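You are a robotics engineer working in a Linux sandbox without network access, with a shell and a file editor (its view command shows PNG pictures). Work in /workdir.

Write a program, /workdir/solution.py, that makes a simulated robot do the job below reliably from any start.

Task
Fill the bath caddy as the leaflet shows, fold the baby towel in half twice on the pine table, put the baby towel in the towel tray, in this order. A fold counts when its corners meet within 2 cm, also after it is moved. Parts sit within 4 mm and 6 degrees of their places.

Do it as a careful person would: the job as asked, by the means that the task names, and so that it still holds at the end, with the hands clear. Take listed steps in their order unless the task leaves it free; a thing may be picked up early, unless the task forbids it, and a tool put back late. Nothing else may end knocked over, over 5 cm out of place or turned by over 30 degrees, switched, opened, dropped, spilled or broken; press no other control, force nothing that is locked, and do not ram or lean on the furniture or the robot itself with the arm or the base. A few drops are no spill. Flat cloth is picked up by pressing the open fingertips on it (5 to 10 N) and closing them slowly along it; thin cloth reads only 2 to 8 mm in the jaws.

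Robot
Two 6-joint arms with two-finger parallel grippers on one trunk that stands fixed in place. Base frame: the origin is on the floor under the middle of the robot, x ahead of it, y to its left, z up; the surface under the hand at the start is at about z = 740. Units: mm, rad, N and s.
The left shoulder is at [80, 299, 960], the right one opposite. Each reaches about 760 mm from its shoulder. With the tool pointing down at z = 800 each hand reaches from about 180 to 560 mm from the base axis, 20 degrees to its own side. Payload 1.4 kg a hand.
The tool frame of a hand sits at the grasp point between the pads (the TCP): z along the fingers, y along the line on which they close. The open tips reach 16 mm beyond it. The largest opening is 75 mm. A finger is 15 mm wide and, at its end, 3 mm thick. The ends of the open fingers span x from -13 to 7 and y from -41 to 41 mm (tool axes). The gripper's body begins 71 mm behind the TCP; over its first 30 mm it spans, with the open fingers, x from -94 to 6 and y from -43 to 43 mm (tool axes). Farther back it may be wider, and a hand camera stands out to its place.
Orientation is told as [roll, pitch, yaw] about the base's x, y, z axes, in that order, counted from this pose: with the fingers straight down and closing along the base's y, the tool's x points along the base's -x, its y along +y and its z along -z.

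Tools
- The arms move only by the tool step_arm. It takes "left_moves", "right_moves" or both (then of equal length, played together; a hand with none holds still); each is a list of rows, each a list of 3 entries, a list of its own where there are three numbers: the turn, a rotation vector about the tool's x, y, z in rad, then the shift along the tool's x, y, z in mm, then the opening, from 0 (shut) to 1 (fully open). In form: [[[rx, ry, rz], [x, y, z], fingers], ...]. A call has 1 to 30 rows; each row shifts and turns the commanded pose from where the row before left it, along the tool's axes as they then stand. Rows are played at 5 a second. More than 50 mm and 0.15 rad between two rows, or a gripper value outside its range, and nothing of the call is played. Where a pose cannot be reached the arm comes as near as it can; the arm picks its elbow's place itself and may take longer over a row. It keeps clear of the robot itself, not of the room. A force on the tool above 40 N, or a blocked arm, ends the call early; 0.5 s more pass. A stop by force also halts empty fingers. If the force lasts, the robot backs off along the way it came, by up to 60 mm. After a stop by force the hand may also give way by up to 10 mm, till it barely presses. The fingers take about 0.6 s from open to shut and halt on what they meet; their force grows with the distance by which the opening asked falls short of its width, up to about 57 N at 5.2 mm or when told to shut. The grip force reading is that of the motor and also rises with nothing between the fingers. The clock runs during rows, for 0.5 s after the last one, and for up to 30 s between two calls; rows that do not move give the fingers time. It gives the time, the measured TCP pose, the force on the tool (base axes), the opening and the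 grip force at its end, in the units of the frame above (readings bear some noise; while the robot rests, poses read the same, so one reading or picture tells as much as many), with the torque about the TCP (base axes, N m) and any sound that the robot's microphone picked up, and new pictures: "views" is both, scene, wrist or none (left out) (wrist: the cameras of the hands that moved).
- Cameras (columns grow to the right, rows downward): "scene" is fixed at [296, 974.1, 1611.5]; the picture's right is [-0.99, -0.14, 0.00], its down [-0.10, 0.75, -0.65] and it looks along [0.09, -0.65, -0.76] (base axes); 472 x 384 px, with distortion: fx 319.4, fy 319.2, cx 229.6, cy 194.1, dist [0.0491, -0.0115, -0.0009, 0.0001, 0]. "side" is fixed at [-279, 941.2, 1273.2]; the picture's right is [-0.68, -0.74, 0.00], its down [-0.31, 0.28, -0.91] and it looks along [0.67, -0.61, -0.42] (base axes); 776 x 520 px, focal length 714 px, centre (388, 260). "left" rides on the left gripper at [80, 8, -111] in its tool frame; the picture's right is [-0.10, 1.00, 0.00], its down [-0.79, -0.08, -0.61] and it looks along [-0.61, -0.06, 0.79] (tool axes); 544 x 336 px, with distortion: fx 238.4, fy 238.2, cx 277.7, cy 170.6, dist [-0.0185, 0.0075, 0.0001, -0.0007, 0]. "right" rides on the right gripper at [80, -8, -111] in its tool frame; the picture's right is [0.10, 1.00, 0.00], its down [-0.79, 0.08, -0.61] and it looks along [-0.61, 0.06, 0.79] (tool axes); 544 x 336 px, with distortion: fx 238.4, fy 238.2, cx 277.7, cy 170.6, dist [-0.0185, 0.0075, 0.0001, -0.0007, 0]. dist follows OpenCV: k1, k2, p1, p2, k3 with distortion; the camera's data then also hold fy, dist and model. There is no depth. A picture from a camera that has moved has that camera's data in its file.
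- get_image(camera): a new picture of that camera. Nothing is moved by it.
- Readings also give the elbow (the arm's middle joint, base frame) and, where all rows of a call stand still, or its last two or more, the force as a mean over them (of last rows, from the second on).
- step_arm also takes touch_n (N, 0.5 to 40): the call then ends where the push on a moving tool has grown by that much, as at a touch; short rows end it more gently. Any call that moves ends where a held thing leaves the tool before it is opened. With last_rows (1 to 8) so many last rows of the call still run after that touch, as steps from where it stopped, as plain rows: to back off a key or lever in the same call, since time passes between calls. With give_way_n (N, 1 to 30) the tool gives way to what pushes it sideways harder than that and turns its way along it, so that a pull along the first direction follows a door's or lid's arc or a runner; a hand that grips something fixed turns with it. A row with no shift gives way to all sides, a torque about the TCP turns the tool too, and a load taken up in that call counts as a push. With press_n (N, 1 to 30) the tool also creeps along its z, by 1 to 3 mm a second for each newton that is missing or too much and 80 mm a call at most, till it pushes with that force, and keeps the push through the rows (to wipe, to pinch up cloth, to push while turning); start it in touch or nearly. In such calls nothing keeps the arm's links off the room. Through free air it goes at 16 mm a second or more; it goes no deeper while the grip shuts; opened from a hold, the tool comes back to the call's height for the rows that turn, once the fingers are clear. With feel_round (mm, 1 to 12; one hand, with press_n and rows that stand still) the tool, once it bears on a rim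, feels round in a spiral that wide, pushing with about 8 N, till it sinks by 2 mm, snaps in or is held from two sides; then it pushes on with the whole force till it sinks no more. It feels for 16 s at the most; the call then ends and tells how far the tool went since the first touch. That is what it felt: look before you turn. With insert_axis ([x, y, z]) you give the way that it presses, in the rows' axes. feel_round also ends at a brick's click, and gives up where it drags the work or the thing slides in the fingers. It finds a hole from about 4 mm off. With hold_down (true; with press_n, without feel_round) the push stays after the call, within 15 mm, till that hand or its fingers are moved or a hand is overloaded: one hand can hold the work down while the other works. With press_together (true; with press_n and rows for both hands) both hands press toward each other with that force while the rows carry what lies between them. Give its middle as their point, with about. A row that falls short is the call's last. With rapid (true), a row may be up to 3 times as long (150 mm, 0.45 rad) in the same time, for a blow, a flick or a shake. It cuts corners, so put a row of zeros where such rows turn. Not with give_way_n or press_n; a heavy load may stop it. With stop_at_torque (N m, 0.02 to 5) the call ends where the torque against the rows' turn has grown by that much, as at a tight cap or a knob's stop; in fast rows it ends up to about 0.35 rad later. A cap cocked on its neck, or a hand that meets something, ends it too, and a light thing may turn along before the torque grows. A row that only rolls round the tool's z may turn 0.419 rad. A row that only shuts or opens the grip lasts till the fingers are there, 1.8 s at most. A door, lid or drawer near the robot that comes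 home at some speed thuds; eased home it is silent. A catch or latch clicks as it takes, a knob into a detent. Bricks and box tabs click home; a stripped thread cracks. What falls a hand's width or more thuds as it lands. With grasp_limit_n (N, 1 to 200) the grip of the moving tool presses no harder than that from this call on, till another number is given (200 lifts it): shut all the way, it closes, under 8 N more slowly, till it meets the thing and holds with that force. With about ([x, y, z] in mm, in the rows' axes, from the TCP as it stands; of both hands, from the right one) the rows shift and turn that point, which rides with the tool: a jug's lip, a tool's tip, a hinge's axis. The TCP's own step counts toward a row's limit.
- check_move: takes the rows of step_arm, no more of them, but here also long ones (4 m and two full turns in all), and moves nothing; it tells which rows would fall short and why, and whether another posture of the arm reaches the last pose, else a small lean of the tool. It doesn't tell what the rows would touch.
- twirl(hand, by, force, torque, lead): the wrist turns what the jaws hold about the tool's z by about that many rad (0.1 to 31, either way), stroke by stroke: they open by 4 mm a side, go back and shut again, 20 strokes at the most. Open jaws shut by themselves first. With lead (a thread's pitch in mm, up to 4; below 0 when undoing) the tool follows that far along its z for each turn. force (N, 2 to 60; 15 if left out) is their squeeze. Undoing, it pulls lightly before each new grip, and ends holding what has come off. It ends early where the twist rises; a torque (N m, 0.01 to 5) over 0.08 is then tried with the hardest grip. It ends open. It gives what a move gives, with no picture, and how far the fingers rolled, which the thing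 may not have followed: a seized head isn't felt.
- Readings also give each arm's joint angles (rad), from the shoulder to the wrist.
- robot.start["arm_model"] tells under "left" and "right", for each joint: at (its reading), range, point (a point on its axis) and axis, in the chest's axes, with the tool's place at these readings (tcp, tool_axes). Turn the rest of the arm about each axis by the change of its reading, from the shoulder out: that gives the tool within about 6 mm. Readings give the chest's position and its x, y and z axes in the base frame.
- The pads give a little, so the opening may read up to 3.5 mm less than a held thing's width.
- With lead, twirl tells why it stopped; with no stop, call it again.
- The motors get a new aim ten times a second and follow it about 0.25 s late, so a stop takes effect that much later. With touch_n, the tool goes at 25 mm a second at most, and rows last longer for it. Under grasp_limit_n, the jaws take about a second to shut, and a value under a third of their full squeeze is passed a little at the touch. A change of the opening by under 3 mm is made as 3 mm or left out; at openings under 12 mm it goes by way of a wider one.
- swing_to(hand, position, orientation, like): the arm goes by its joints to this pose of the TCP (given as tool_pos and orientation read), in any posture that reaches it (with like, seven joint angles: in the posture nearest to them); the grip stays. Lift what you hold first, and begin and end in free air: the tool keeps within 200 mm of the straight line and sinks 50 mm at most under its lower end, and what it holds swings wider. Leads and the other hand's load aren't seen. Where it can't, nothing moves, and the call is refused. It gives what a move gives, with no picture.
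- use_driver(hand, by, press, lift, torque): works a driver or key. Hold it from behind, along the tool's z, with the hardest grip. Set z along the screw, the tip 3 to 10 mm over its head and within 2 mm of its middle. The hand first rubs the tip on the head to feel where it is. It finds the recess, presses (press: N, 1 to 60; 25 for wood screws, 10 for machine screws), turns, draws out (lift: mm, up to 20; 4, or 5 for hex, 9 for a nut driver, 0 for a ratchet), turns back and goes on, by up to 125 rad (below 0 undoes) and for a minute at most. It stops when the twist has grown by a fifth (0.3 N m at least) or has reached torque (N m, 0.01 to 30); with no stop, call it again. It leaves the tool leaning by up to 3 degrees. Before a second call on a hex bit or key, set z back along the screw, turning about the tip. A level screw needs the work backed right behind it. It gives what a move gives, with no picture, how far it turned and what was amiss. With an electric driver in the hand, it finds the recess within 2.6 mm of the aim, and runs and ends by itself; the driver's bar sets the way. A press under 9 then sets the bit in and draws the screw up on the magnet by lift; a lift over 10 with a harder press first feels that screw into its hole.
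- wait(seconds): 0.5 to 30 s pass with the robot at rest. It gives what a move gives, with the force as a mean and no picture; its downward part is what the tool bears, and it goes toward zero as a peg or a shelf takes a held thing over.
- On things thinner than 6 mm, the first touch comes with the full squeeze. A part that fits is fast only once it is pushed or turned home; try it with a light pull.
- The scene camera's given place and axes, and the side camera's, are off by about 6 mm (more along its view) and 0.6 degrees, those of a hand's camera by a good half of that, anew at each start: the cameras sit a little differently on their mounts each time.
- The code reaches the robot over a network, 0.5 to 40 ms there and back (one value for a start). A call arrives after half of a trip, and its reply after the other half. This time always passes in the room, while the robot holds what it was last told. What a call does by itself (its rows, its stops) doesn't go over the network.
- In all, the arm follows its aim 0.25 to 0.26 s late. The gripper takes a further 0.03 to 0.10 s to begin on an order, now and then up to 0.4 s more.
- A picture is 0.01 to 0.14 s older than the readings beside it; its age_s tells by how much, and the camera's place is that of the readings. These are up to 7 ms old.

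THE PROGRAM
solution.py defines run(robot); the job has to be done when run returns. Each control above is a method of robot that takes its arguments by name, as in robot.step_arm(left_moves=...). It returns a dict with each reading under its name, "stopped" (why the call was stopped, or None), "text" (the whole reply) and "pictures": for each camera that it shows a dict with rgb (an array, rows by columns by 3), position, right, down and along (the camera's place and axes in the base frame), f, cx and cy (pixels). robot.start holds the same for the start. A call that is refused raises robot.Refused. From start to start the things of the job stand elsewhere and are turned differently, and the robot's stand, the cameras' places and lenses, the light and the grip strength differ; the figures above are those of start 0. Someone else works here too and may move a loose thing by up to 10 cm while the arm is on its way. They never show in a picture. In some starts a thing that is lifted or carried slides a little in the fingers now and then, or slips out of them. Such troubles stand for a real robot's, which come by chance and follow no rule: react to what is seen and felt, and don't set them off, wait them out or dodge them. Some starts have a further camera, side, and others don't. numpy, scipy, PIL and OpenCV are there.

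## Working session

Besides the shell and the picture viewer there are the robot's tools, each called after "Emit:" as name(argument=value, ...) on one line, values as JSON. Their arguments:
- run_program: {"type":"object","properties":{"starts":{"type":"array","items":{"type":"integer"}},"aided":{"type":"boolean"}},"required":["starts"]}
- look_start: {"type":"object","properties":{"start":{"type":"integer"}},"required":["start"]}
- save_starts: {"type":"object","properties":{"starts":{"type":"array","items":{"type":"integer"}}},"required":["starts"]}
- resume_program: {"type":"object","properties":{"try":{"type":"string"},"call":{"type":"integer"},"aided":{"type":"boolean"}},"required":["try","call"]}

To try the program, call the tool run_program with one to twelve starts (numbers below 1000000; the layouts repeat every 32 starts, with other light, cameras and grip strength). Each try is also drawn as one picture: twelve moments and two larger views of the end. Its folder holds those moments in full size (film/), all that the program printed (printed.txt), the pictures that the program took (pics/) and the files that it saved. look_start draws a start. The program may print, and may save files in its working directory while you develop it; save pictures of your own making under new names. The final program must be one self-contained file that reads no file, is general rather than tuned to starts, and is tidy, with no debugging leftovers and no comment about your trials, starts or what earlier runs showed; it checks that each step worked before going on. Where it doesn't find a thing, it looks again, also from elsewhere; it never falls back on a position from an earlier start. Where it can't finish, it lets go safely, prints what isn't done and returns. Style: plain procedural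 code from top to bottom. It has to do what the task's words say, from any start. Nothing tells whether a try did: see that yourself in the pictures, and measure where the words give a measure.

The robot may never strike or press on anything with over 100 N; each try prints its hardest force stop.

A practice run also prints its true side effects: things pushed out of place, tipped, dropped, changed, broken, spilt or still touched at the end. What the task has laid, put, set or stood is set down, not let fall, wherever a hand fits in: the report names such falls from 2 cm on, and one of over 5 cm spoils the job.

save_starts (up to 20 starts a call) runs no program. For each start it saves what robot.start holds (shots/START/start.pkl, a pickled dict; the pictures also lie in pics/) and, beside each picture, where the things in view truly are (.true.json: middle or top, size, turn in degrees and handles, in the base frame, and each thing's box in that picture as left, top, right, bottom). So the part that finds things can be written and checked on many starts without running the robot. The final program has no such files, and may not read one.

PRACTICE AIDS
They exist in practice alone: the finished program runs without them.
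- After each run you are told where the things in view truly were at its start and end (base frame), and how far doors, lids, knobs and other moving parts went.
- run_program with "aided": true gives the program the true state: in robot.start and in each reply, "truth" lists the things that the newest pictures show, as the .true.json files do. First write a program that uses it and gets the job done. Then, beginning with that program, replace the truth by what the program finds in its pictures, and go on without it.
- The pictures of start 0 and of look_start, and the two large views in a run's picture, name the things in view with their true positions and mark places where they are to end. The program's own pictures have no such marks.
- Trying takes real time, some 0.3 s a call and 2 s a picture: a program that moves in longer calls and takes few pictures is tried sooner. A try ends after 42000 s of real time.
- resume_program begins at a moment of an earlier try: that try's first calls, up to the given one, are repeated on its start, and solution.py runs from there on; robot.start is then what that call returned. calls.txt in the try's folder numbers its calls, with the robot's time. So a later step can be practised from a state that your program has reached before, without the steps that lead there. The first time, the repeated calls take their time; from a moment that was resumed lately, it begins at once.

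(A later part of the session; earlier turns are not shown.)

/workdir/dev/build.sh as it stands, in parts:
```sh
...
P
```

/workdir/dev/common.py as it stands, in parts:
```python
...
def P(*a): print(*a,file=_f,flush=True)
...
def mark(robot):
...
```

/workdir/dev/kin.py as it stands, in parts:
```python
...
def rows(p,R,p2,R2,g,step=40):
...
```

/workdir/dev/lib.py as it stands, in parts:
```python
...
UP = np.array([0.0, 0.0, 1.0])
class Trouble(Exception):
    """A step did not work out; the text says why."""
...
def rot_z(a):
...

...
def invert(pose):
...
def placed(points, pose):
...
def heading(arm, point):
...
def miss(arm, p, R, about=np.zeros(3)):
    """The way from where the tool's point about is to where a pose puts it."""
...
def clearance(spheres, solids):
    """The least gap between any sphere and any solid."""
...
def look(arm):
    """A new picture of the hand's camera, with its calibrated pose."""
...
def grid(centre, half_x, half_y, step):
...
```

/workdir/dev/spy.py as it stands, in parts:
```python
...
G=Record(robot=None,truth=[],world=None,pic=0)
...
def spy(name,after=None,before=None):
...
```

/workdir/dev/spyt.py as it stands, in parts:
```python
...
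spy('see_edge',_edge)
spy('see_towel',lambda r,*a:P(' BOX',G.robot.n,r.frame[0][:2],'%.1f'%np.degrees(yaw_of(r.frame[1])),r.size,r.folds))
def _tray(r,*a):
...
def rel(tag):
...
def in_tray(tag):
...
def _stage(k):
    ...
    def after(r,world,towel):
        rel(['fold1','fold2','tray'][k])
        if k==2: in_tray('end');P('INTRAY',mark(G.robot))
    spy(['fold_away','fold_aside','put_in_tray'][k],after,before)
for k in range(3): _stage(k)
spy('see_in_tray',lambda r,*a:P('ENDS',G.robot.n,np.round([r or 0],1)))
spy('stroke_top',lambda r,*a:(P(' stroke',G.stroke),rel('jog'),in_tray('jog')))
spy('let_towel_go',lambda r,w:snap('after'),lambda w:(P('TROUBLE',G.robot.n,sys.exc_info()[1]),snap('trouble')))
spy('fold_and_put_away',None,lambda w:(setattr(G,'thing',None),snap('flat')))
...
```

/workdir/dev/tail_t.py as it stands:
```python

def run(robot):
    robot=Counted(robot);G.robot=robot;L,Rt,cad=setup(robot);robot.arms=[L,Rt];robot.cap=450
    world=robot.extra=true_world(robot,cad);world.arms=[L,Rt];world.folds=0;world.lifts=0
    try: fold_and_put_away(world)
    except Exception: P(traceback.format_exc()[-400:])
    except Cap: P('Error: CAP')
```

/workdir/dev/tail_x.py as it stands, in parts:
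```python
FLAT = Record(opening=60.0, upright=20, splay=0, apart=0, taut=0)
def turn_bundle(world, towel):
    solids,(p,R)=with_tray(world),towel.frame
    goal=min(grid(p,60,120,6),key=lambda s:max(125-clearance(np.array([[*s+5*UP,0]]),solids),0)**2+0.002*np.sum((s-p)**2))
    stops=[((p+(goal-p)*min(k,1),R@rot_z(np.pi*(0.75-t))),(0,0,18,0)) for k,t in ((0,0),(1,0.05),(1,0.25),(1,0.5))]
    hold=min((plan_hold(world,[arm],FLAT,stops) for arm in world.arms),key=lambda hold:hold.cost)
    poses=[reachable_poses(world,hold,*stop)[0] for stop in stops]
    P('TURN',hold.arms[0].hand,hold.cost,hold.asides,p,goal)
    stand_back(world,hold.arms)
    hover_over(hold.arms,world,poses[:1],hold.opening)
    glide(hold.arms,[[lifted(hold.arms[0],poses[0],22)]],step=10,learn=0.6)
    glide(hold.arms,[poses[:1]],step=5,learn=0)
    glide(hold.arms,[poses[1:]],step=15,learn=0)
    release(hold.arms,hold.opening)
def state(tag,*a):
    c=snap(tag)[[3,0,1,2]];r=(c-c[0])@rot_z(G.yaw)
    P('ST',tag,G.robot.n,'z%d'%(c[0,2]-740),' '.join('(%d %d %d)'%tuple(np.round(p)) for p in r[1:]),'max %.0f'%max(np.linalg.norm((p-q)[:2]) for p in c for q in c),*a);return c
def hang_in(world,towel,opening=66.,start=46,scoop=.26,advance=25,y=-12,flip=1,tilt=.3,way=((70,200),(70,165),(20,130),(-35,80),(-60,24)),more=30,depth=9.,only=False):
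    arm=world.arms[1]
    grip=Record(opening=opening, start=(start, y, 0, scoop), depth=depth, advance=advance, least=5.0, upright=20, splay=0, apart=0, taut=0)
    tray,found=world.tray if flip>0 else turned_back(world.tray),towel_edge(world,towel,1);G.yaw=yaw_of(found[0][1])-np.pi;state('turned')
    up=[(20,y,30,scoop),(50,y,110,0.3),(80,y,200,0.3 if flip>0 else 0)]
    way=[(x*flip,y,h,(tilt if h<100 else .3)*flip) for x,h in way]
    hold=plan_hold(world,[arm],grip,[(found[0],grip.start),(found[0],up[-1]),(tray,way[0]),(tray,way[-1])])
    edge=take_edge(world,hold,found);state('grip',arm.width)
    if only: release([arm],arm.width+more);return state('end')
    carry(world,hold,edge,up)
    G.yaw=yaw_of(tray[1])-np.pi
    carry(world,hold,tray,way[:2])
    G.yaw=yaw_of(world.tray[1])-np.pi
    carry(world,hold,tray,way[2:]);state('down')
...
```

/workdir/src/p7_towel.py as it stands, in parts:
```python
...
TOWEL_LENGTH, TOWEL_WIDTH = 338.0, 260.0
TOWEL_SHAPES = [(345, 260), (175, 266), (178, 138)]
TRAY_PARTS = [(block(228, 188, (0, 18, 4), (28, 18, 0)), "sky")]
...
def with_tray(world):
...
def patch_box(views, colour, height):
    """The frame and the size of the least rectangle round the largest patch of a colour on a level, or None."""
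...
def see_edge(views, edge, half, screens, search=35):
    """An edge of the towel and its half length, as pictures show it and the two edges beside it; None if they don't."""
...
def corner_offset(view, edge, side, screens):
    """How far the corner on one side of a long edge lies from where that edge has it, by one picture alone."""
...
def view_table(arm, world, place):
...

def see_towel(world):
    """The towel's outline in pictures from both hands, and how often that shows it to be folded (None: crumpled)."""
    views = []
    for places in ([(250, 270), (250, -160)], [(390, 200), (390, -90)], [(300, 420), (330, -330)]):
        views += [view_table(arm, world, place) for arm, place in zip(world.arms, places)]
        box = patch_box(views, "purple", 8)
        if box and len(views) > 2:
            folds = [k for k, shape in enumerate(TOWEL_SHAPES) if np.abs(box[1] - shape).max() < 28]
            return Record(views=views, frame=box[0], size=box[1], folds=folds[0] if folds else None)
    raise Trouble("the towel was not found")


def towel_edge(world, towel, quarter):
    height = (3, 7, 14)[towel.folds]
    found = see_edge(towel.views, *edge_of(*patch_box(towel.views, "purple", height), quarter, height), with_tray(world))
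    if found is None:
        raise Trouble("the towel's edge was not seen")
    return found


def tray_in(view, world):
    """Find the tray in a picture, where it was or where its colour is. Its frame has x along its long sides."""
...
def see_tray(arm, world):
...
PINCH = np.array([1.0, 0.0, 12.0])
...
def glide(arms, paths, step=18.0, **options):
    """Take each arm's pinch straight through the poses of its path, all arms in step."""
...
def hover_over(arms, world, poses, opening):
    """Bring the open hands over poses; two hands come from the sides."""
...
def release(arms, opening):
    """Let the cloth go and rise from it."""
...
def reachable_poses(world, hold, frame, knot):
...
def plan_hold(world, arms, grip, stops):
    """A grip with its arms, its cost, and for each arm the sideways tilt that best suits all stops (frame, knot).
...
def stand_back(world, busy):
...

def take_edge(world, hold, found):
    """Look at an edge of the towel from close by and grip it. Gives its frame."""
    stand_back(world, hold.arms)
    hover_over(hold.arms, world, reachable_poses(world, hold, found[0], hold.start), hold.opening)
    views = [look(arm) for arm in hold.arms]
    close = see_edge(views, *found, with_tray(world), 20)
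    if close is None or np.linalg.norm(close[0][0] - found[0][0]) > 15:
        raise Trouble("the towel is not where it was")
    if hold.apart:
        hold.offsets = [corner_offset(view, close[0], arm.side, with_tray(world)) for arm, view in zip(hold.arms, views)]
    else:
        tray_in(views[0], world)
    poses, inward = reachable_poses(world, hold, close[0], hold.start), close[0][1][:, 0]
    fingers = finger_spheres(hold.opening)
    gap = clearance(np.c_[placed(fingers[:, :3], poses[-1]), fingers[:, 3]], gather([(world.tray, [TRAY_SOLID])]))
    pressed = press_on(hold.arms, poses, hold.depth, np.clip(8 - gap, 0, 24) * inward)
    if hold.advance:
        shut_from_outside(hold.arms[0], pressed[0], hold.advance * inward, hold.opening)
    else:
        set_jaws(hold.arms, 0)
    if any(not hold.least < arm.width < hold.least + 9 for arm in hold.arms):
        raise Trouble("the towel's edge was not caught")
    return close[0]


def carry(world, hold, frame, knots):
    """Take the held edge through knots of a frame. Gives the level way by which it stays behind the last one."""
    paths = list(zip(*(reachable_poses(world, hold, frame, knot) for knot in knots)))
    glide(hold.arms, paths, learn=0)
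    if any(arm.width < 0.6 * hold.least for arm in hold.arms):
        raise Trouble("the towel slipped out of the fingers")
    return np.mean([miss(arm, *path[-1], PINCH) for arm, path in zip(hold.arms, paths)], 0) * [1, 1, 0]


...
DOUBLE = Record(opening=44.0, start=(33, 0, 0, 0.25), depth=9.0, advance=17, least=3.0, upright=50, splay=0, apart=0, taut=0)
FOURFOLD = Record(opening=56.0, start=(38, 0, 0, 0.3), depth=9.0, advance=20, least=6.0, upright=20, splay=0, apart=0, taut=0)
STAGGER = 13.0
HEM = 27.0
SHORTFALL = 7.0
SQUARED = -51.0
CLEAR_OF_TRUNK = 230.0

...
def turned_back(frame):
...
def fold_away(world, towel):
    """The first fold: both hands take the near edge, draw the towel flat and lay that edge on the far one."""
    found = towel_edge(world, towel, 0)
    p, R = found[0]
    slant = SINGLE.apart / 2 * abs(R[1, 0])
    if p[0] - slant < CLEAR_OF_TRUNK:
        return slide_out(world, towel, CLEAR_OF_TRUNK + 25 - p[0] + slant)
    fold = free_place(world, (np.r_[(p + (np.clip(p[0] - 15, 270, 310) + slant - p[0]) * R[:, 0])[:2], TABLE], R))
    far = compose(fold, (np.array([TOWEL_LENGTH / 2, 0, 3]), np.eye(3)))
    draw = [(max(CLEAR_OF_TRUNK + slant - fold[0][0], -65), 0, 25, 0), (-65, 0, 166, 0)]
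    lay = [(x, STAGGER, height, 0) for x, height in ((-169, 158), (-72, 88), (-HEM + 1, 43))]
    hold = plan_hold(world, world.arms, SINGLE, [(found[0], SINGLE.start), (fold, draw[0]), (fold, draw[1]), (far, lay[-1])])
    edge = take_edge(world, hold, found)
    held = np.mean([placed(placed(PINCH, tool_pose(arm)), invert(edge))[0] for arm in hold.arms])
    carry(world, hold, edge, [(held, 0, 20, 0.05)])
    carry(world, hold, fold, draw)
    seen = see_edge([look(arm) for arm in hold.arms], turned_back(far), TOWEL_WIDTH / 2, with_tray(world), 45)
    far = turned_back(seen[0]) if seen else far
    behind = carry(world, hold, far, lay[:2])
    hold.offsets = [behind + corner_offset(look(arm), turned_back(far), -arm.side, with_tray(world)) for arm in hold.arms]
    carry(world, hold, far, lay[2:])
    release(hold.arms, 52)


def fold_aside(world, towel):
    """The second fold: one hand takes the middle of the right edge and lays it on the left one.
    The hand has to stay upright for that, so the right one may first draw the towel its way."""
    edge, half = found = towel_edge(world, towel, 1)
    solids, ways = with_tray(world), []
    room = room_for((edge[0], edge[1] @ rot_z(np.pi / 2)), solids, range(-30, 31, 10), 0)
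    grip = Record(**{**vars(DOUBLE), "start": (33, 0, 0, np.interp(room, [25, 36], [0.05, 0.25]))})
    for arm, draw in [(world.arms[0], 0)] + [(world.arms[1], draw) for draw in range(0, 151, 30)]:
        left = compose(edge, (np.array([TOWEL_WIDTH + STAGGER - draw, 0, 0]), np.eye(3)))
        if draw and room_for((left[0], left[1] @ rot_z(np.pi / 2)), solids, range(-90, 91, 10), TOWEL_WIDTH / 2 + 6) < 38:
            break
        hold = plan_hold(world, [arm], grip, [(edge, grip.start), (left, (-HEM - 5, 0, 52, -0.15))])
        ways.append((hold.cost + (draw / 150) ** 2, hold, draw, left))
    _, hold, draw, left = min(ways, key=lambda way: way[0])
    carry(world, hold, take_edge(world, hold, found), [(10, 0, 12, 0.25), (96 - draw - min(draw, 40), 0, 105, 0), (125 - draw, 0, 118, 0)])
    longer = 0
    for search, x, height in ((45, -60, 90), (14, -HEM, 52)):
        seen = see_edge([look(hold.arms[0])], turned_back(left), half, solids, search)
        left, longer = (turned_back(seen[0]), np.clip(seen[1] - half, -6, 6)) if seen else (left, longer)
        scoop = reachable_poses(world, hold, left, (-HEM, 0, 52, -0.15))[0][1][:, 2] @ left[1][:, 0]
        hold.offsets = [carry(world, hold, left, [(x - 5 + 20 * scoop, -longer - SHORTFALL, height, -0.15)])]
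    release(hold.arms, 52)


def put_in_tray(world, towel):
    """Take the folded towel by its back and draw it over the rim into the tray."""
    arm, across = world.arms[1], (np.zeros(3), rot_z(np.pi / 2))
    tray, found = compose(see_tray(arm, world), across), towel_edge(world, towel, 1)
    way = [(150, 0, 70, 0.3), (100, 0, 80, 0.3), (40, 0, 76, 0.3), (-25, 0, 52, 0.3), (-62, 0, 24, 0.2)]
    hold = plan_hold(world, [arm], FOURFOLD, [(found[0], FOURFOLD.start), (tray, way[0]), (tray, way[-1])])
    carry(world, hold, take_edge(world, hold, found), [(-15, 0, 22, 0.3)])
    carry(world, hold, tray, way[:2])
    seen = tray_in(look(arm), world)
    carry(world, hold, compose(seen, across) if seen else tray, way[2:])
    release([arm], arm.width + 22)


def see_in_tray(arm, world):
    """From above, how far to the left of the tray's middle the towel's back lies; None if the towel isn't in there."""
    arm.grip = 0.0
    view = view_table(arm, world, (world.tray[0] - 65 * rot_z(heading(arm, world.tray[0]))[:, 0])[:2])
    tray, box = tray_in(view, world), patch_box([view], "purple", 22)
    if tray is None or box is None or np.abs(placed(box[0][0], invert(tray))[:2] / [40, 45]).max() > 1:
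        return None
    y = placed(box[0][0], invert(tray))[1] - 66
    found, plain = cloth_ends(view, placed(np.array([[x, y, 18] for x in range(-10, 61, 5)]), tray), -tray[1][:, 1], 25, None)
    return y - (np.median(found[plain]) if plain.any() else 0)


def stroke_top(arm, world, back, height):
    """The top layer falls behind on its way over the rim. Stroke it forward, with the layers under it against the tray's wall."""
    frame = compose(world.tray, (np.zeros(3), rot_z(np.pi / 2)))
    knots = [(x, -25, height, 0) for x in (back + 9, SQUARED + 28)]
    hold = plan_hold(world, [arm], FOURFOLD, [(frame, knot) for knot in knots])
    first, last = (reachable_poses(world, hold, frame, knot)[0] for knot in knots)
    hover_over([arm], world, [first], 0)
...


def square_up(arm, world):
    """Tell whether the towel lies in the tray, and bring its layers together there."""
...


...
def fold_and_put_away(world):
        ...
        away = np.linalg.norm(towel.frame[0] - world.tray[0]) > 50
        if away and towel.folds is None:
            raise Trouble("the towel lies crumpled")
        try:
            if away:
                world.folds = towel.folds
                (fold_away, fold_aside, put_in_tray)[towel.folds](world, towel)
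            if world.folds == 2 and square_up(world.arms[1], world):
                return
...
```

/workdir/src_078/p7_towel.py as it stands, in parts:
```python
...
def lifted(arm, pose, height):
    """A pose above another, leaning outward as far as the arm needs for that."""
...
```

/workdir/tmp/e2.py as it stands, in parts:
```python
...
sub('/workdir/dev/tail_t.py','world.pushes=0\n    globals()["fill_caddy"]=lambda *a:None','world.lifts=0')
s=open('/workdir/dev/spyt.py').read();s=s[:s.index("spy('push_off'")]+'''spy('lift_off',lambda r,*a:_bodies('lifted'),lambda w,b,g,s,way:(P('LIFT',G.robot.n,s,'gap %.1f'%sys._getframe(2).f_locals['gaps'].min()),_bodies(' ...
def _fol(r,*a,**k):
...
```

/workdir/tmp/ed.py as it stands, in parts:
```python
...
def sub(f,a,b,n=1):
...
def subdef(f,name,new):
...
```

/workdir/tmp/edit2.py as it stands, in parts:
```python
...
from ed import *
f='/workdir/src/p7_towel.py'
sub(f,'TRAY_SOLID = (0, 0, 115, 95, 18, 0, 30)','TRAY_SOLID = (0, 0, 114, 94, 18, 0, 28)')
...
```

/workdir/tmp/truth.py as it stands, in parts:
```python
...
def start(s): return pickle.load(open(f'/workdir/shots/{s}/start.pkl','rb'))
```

```bash
cd /workdir && cp -r src src_103 && cat tmp/ed.py && cd tmp && cat > edit1.py <<'E'
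from ed import *
f='/workdir/src/p7_towel.py'
sub(f,"TOWEL_SHAPES = [(345, 260), (175, 266), (178, 138)]","TOWEL_SHAPES = np.array([(345, 260), (175, 266), (178, 138), (138, 178)])")
subdef(f,'see_towel','''def see_towel(world):
    """The towel's outline in pictures from both hands, and the stage that it shows:
    0 flat, 1 folded once, 2 folded twice, 3 also turned, None crumpled."""
    views = []
    for places in ([(250, 270), (250, -160)], [(390, 200), (390, -90)], [(300, 420), (330, -330)]):
        views += [view_table(arm, world, place) for arm, place in zip(world.arms, places)]
        box = patch_box(views, "purple", 8)
        if box and len(views) > 2:
            misfits = np.abs(box[1] - TOWEL_SHAPES).max(1)
            return Record(views=views, frame=box[0], size=box[1], stage=misfits.argmin() if misfits.min() < 28 else None)
    raise Trouble("the towel was not found")
''')
sub(f,"height = (3, 7, 14)[towel.folds]","height = (3, 7, 14, 14)[towel.stage]")
sub(f,'''Gives the level way by which it stays behind the last one."""''','''Gives the level way by which each hand stays behind the last one."""''')
sub(f,"return np.mean([miss(arm, *path[-1], PINCH) for arm, path in zip(hold.arms, paths)], 0) * [1, 1, 0]","return np.array([miss(arm, *path[-1], PINCH) for arm, path in zip(hold.arms, paths)]) * [1, 1, 0]")
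sub(f,"hold.offsets = [behind + corner_offset(look(arm), turned_back(far), -arm.side, with_tray(world)) for arm in hold.arms]",
"""behind[:, 1] = behind[:, 1].mean()
    hold.offsets = behind + [corner_offset(look(arm), turned_back(far), -arm.side, with_tray(world)) for arm in hold.arms]""")
sub(f,"""    longer = 0
    for search, x, height in ((45, -60, 90), (14, -HEM, 52)):""","""    longer, hem = 0, HEM + 10 * (hold.arms[0].width > 7.5)
    for search, x, height in ((45, -60, 90), (14, -hem, 52)):""")
sub(f,"hold.offsets = [carry(world, hold, left, [(x - 5 + 20 * scoop, -longer - SHORTFALL, height, -0.15)])]","hold.offsets = carry(world, hold, left, [(x + 20 * scoop, -longer - SHORTFALL, height, -0.15)])")
sub(f,"(left, (-HEM - 5, 0, 52, -0.15))","(left, (-HEM, 0, 52, -0.15))")
sub(f,"STAGGER = 13.0","STAGGER = 11.5")
sub(f,"SQUARED = -51.0\n","")
sub(f,"FOURFOLD = Record(opening=56.0, start=(38, 0, 0, 0.3), depth=9.0, advance=20, least=6.0, upright=20, splay=0, apart=0, taut=0)",
"""FOURFOLD = Record(opening=66.0, start=(46, -30, 0, 0.2), depth=9.0, advance=28, least=6.0, upright=20, splay=0, apart=0, taut=0)
ON_TOP = Record(opening=60.0, upright=20, splay=0, apart=0, taut=0)""")
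subdef(f,'put_in_tray','''def turn_bundle(world, towel):
    """Press the open fingertips on the folded towel and turn it where there is room, till its hems face right."""
    solids, (p, R) = with_tray(world), towel.frame
    goal = min(grid(p, 60, 120, 6), key=lambda spot: max(130 - clearance(np.array([[*spot + 5 * UP, 0]]), solids), 0) ** 2 + 0.002 * np.sum((spot - p) ** 2))
    stops = [((spot, R @ rot_z(np.pi * turn)), (0, 0, 18, 0)) for spot, turn in ((p, 0.75), (goal, 0.7), (goal, 0.5), (goal, 0.25))]
    hold = min((plan_hold(world, [arm], ON_TOP, stops) for arm in world.arms), key=lambda hold: hold.cost)
    poses = [reachable_poses(world, hold, *stop)[0] for stop in stops]
    stand_back(world, hold.arms)
    hover_over(hold.arms, world, poses[:1], hold.opening)
    confirm_edge(world, [look(hold.arms[0])], towel_edge(world, towel, 0))
    glide(hold.arms, [[lifted(hold.arms[0], poses[0], 22)]], step=10, learn=0.6)
    glide(hold.arms, [poses[:1]], step=5, learn=0)
    glide(hold.arms, [poses[1:]], step=15, learn=0)
    release(hold.arms, hold.opening)


def put_in_tray(world, towel):
    """Lift the folded towel by its four hems, which keeps the corners together, and lay it into the tray toward the robot."""
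    arm, y = world.arms[1], FOURFOLD.start[1]
    tray, found = see_tray(arm, world), towel_edge(world, towel, 1)
    lift = [(x, y, height, 0.3) for x, height in ((20, 30), (50, 110), (80, 205))]
    lay = [(x, y, height, 0.3) for x, height in ((70, 205), (70, 165), (20, 130), (-35, 80), (-56, 34), (-56, 14))]
    hold = plan_hold(world, [arm], FOURFOLD, [(found[0], FOURFOLD.start), (found[0], lift[-1]), (tray, lay[0]), (tray, lay[-1])])
    carry(world, hold, take_edge(world, hold, found), lift)
    carry(world, hold, world.tray, lay[:1])
    tray_in(look(arm), world)
    carry(world, hold, world.tray, lay)
    release([arm], 68)
''')
subdef(f,'see_in_tray','''def lies_in_tray(arm, world):
    arm.grip = 0.0
    view = view_table(arm, world, (world.tray[0] - 65 * rot_z(heading(arm, world.tray[0]))[:, 0])[:2])
    tray, box = tray_in(view, world), patch_box([view], "purple", 22)
    return tray is not None and box is not None and np.abs(placed(box[0][0], invert(tray))[:2]).max() < 42
''')
subdef(f,'stroke_top','');subdef(f,'square_up','')
sub(f,'''def take_edge(world, hold, found):''','''def confirm_edge(world, views, found):
    close = see_edge(views, *found, with_tray(world), 20)
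    if close is None or np.linalg.norm(close[0][0] - found[0][0]) > 15:
        raise Trouble("the towel is not where it was")
    return close


def take_edge(world, hold, found):''')
sub(f,'''    close = see_edge(views, *found, with_tray(world), 20)
    if close is None or np.linalg.norm(close[0][0] - found[0][0]) > 15:
        raise Trouble("the towel is not where it was")
    if hold.apart:''','''    close = confirm_edge(world, views, found)
    if hold.apart:''')
sub(f,"hold.advance * inward, hold.opening)","hold.advance * (inward - 0.12 * UP), hold.opening)")
sub(f,"if away and towel.folds is None:","if away and towel.stage is None:")
sub(f,"""                world.folds = towel.folds
                (fold_away, fold_aside, put_in_tray)[towel.folds](world, towel)
            if world.folds == 2 and square_up(world.arms[1], world):""","""                world.folds = min(towel.stage, 2)
                (fold_away, fold_aside, turn_bundle, put_in_tray)[towel.stage](world, towel)
            if (towel.stage == 3 or not away) and lies_in_tray(world.arms[1], world):""")
f='/workdir/dev/spyt.py'
sub(f,"r.size,r.folds))","r.size,r.stage))")
sub(f,"""        rel(['fold1','fold2','tray'][k])
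        if k==2: in_tray('end');P('INTRAY',mark(G.robot))
    spy(['fold_away','fold_aside','put_in_tray'][k],after,before)
for k in range(3): _stage(k)
spy('see_in_tray',lambda r,*a:P('ENDS',G.robot.n,np.round([r or 0],1)))
spy('stroke_top',lambda r,*a:(P(' stroke',G.stroke),rel('jog'),in_tray('jog')))
""","""        rel(['fold1','fold2','turn','tray'][k])
        if k==3: in_tray('end');P('INTRAY',mark(G.robot))
    spy(['fold_away','fold_aside','turn_bundle','put_in_tray'][k],after,before)
for k in range(4): _stage(k)
""")
E
python3 edit1.py; cd ..; python3 - <<'E'
import re
s=open('/workdir/src/p7_towel.py').read();s=re.sub(r'\n{4,}','\n\n\n',s);open('/workdir/src/p7_towel.py','w').write(s)
open('/workdir/tmp/ts.py','w').write('''# ts.py RUN: one line per start, corners in the towel's own frame at each stage
import sys,re,glob,numpy as np
def f(v): return '(%d %d)'%tuple(np.round(v[:2]))
for run in sys.argv[1].split(','):
  for d in sorted(glob.glob('/workdir/runs/%s*'%run),key=lambda d:int(d.split('start')[-1])):
    stage=None;yaw=ty=0;grip='';rows=[];bad=[]
    for l in open(d+'/log.txt'):
        if l.startswith('STAGE'): stage=int(l.split()[1]);n=l.split()[2]
        if l.startswith(' GRIP') and stage: m=re.search(r'\\[(\\S+)\\] \\[(\\S+)\\] (\\w) s(\\S+) d(\\d*)',l);grip=m[3]+m[1]
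        if l.startswith('TRAY ') and 'yaw' in l: ty=np.radians(float(re.search(r'yaw (\\S+)',l)[1]))
        if l.startswith(('TROUBLE','MESS','Error','Trace','VARIANT','lib.','Trouble')): bad.append(l[:70].strip())
        if l.startswith('SNAP') and '[' in l and l.split()[1] in('fold1','fold2','tray'):
            tag=l.split()[1];c=np.array(l[l.index('[')+1:l.index(']')].split(),float).reshape(4,3)
            if tag=='fold1': e=c[3]-c[2];yaw=np.arctan2(e[1],e[0])-np.pi/2
            a=ty+np.pi if tag=='tray' else yaw
            r=(c-c[3])@np.array([[np.cos(a),-np.sin(a),0],[np.sin(a),np.cos(a),0],[0,0,1]])
            if tag=='fold1':
                if abs(r[0,0])<100: rows.append('L%sR%s'%(f(r[0]),f(r[1]-r[2])))
            else: rows.append('%s %s%s%s%s =%.0f'%(grip,f(r[0]),f(r[1]),f(r[2]),'z%d'%r[2,2] if r[2,2]>24 else '',max(np.linalg.norm((p-q)[:2]) for p in c for q in c)))
        if l.startswith('TRAYFIT'): rows[-1]+=' '+re.sub(r'\\s+',' ',re.sub(r'centre.*','',l[15:])).strip()
    print(d.split('start')[-1],' | '.join(rows),*bad[:3])
''')
E
dev/build.sh dev/common.py dev/spy.py dev/spyt.py dev/tail_t.py; grep -n "def grid" -A6 src/*.py
```

```text
import re
def sub(f,a,b,n=1):
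    f='/workdir/src/'+f+'.py' if '/' not in f else f
    s=open(f).read();assert s.count(a)>=1,(f,a);open(f,'w').write(s.replace(a,b) if n==0 else s.replace(a,b,n))
def subdef(f,name,new):
    f='/workdir/src/'+f+'.py' if '/' not in f else f
    s=open(f).read();a=s.index('def %s('%name);m=re.search(r'\n\n\n',s[a:]);b=a+m.start() if m else len(s.rstrip('\n'))
    open(f,'w').write(s[:a]+new.strip('\n')+s[b:] if new.strip() else s[:a]+s[b:].lstrip('\n'))
built; undefined: ['RESUME']
src/p4_things.py:86:def grid(centre, half_x, half_y, step):
src/p4_things.py-87-    return centre + np.array([[x, y, 0] for x in np.arange(-half_x, half_x + 1, step) for y in np.arange(-half_y, half_y + 1, step)])
src/p4_things.py-88-
src/p4_things.py-89-
src/p4_things.py-90-def colour_spots(views, thing, height, known):
src/p4_things.py-91-    """Places near which a picture shows a patch of the thing's colour, of about its size, each with that picture."""
src/p4_things.py-92-    points, colours = thing.parts[0]
```

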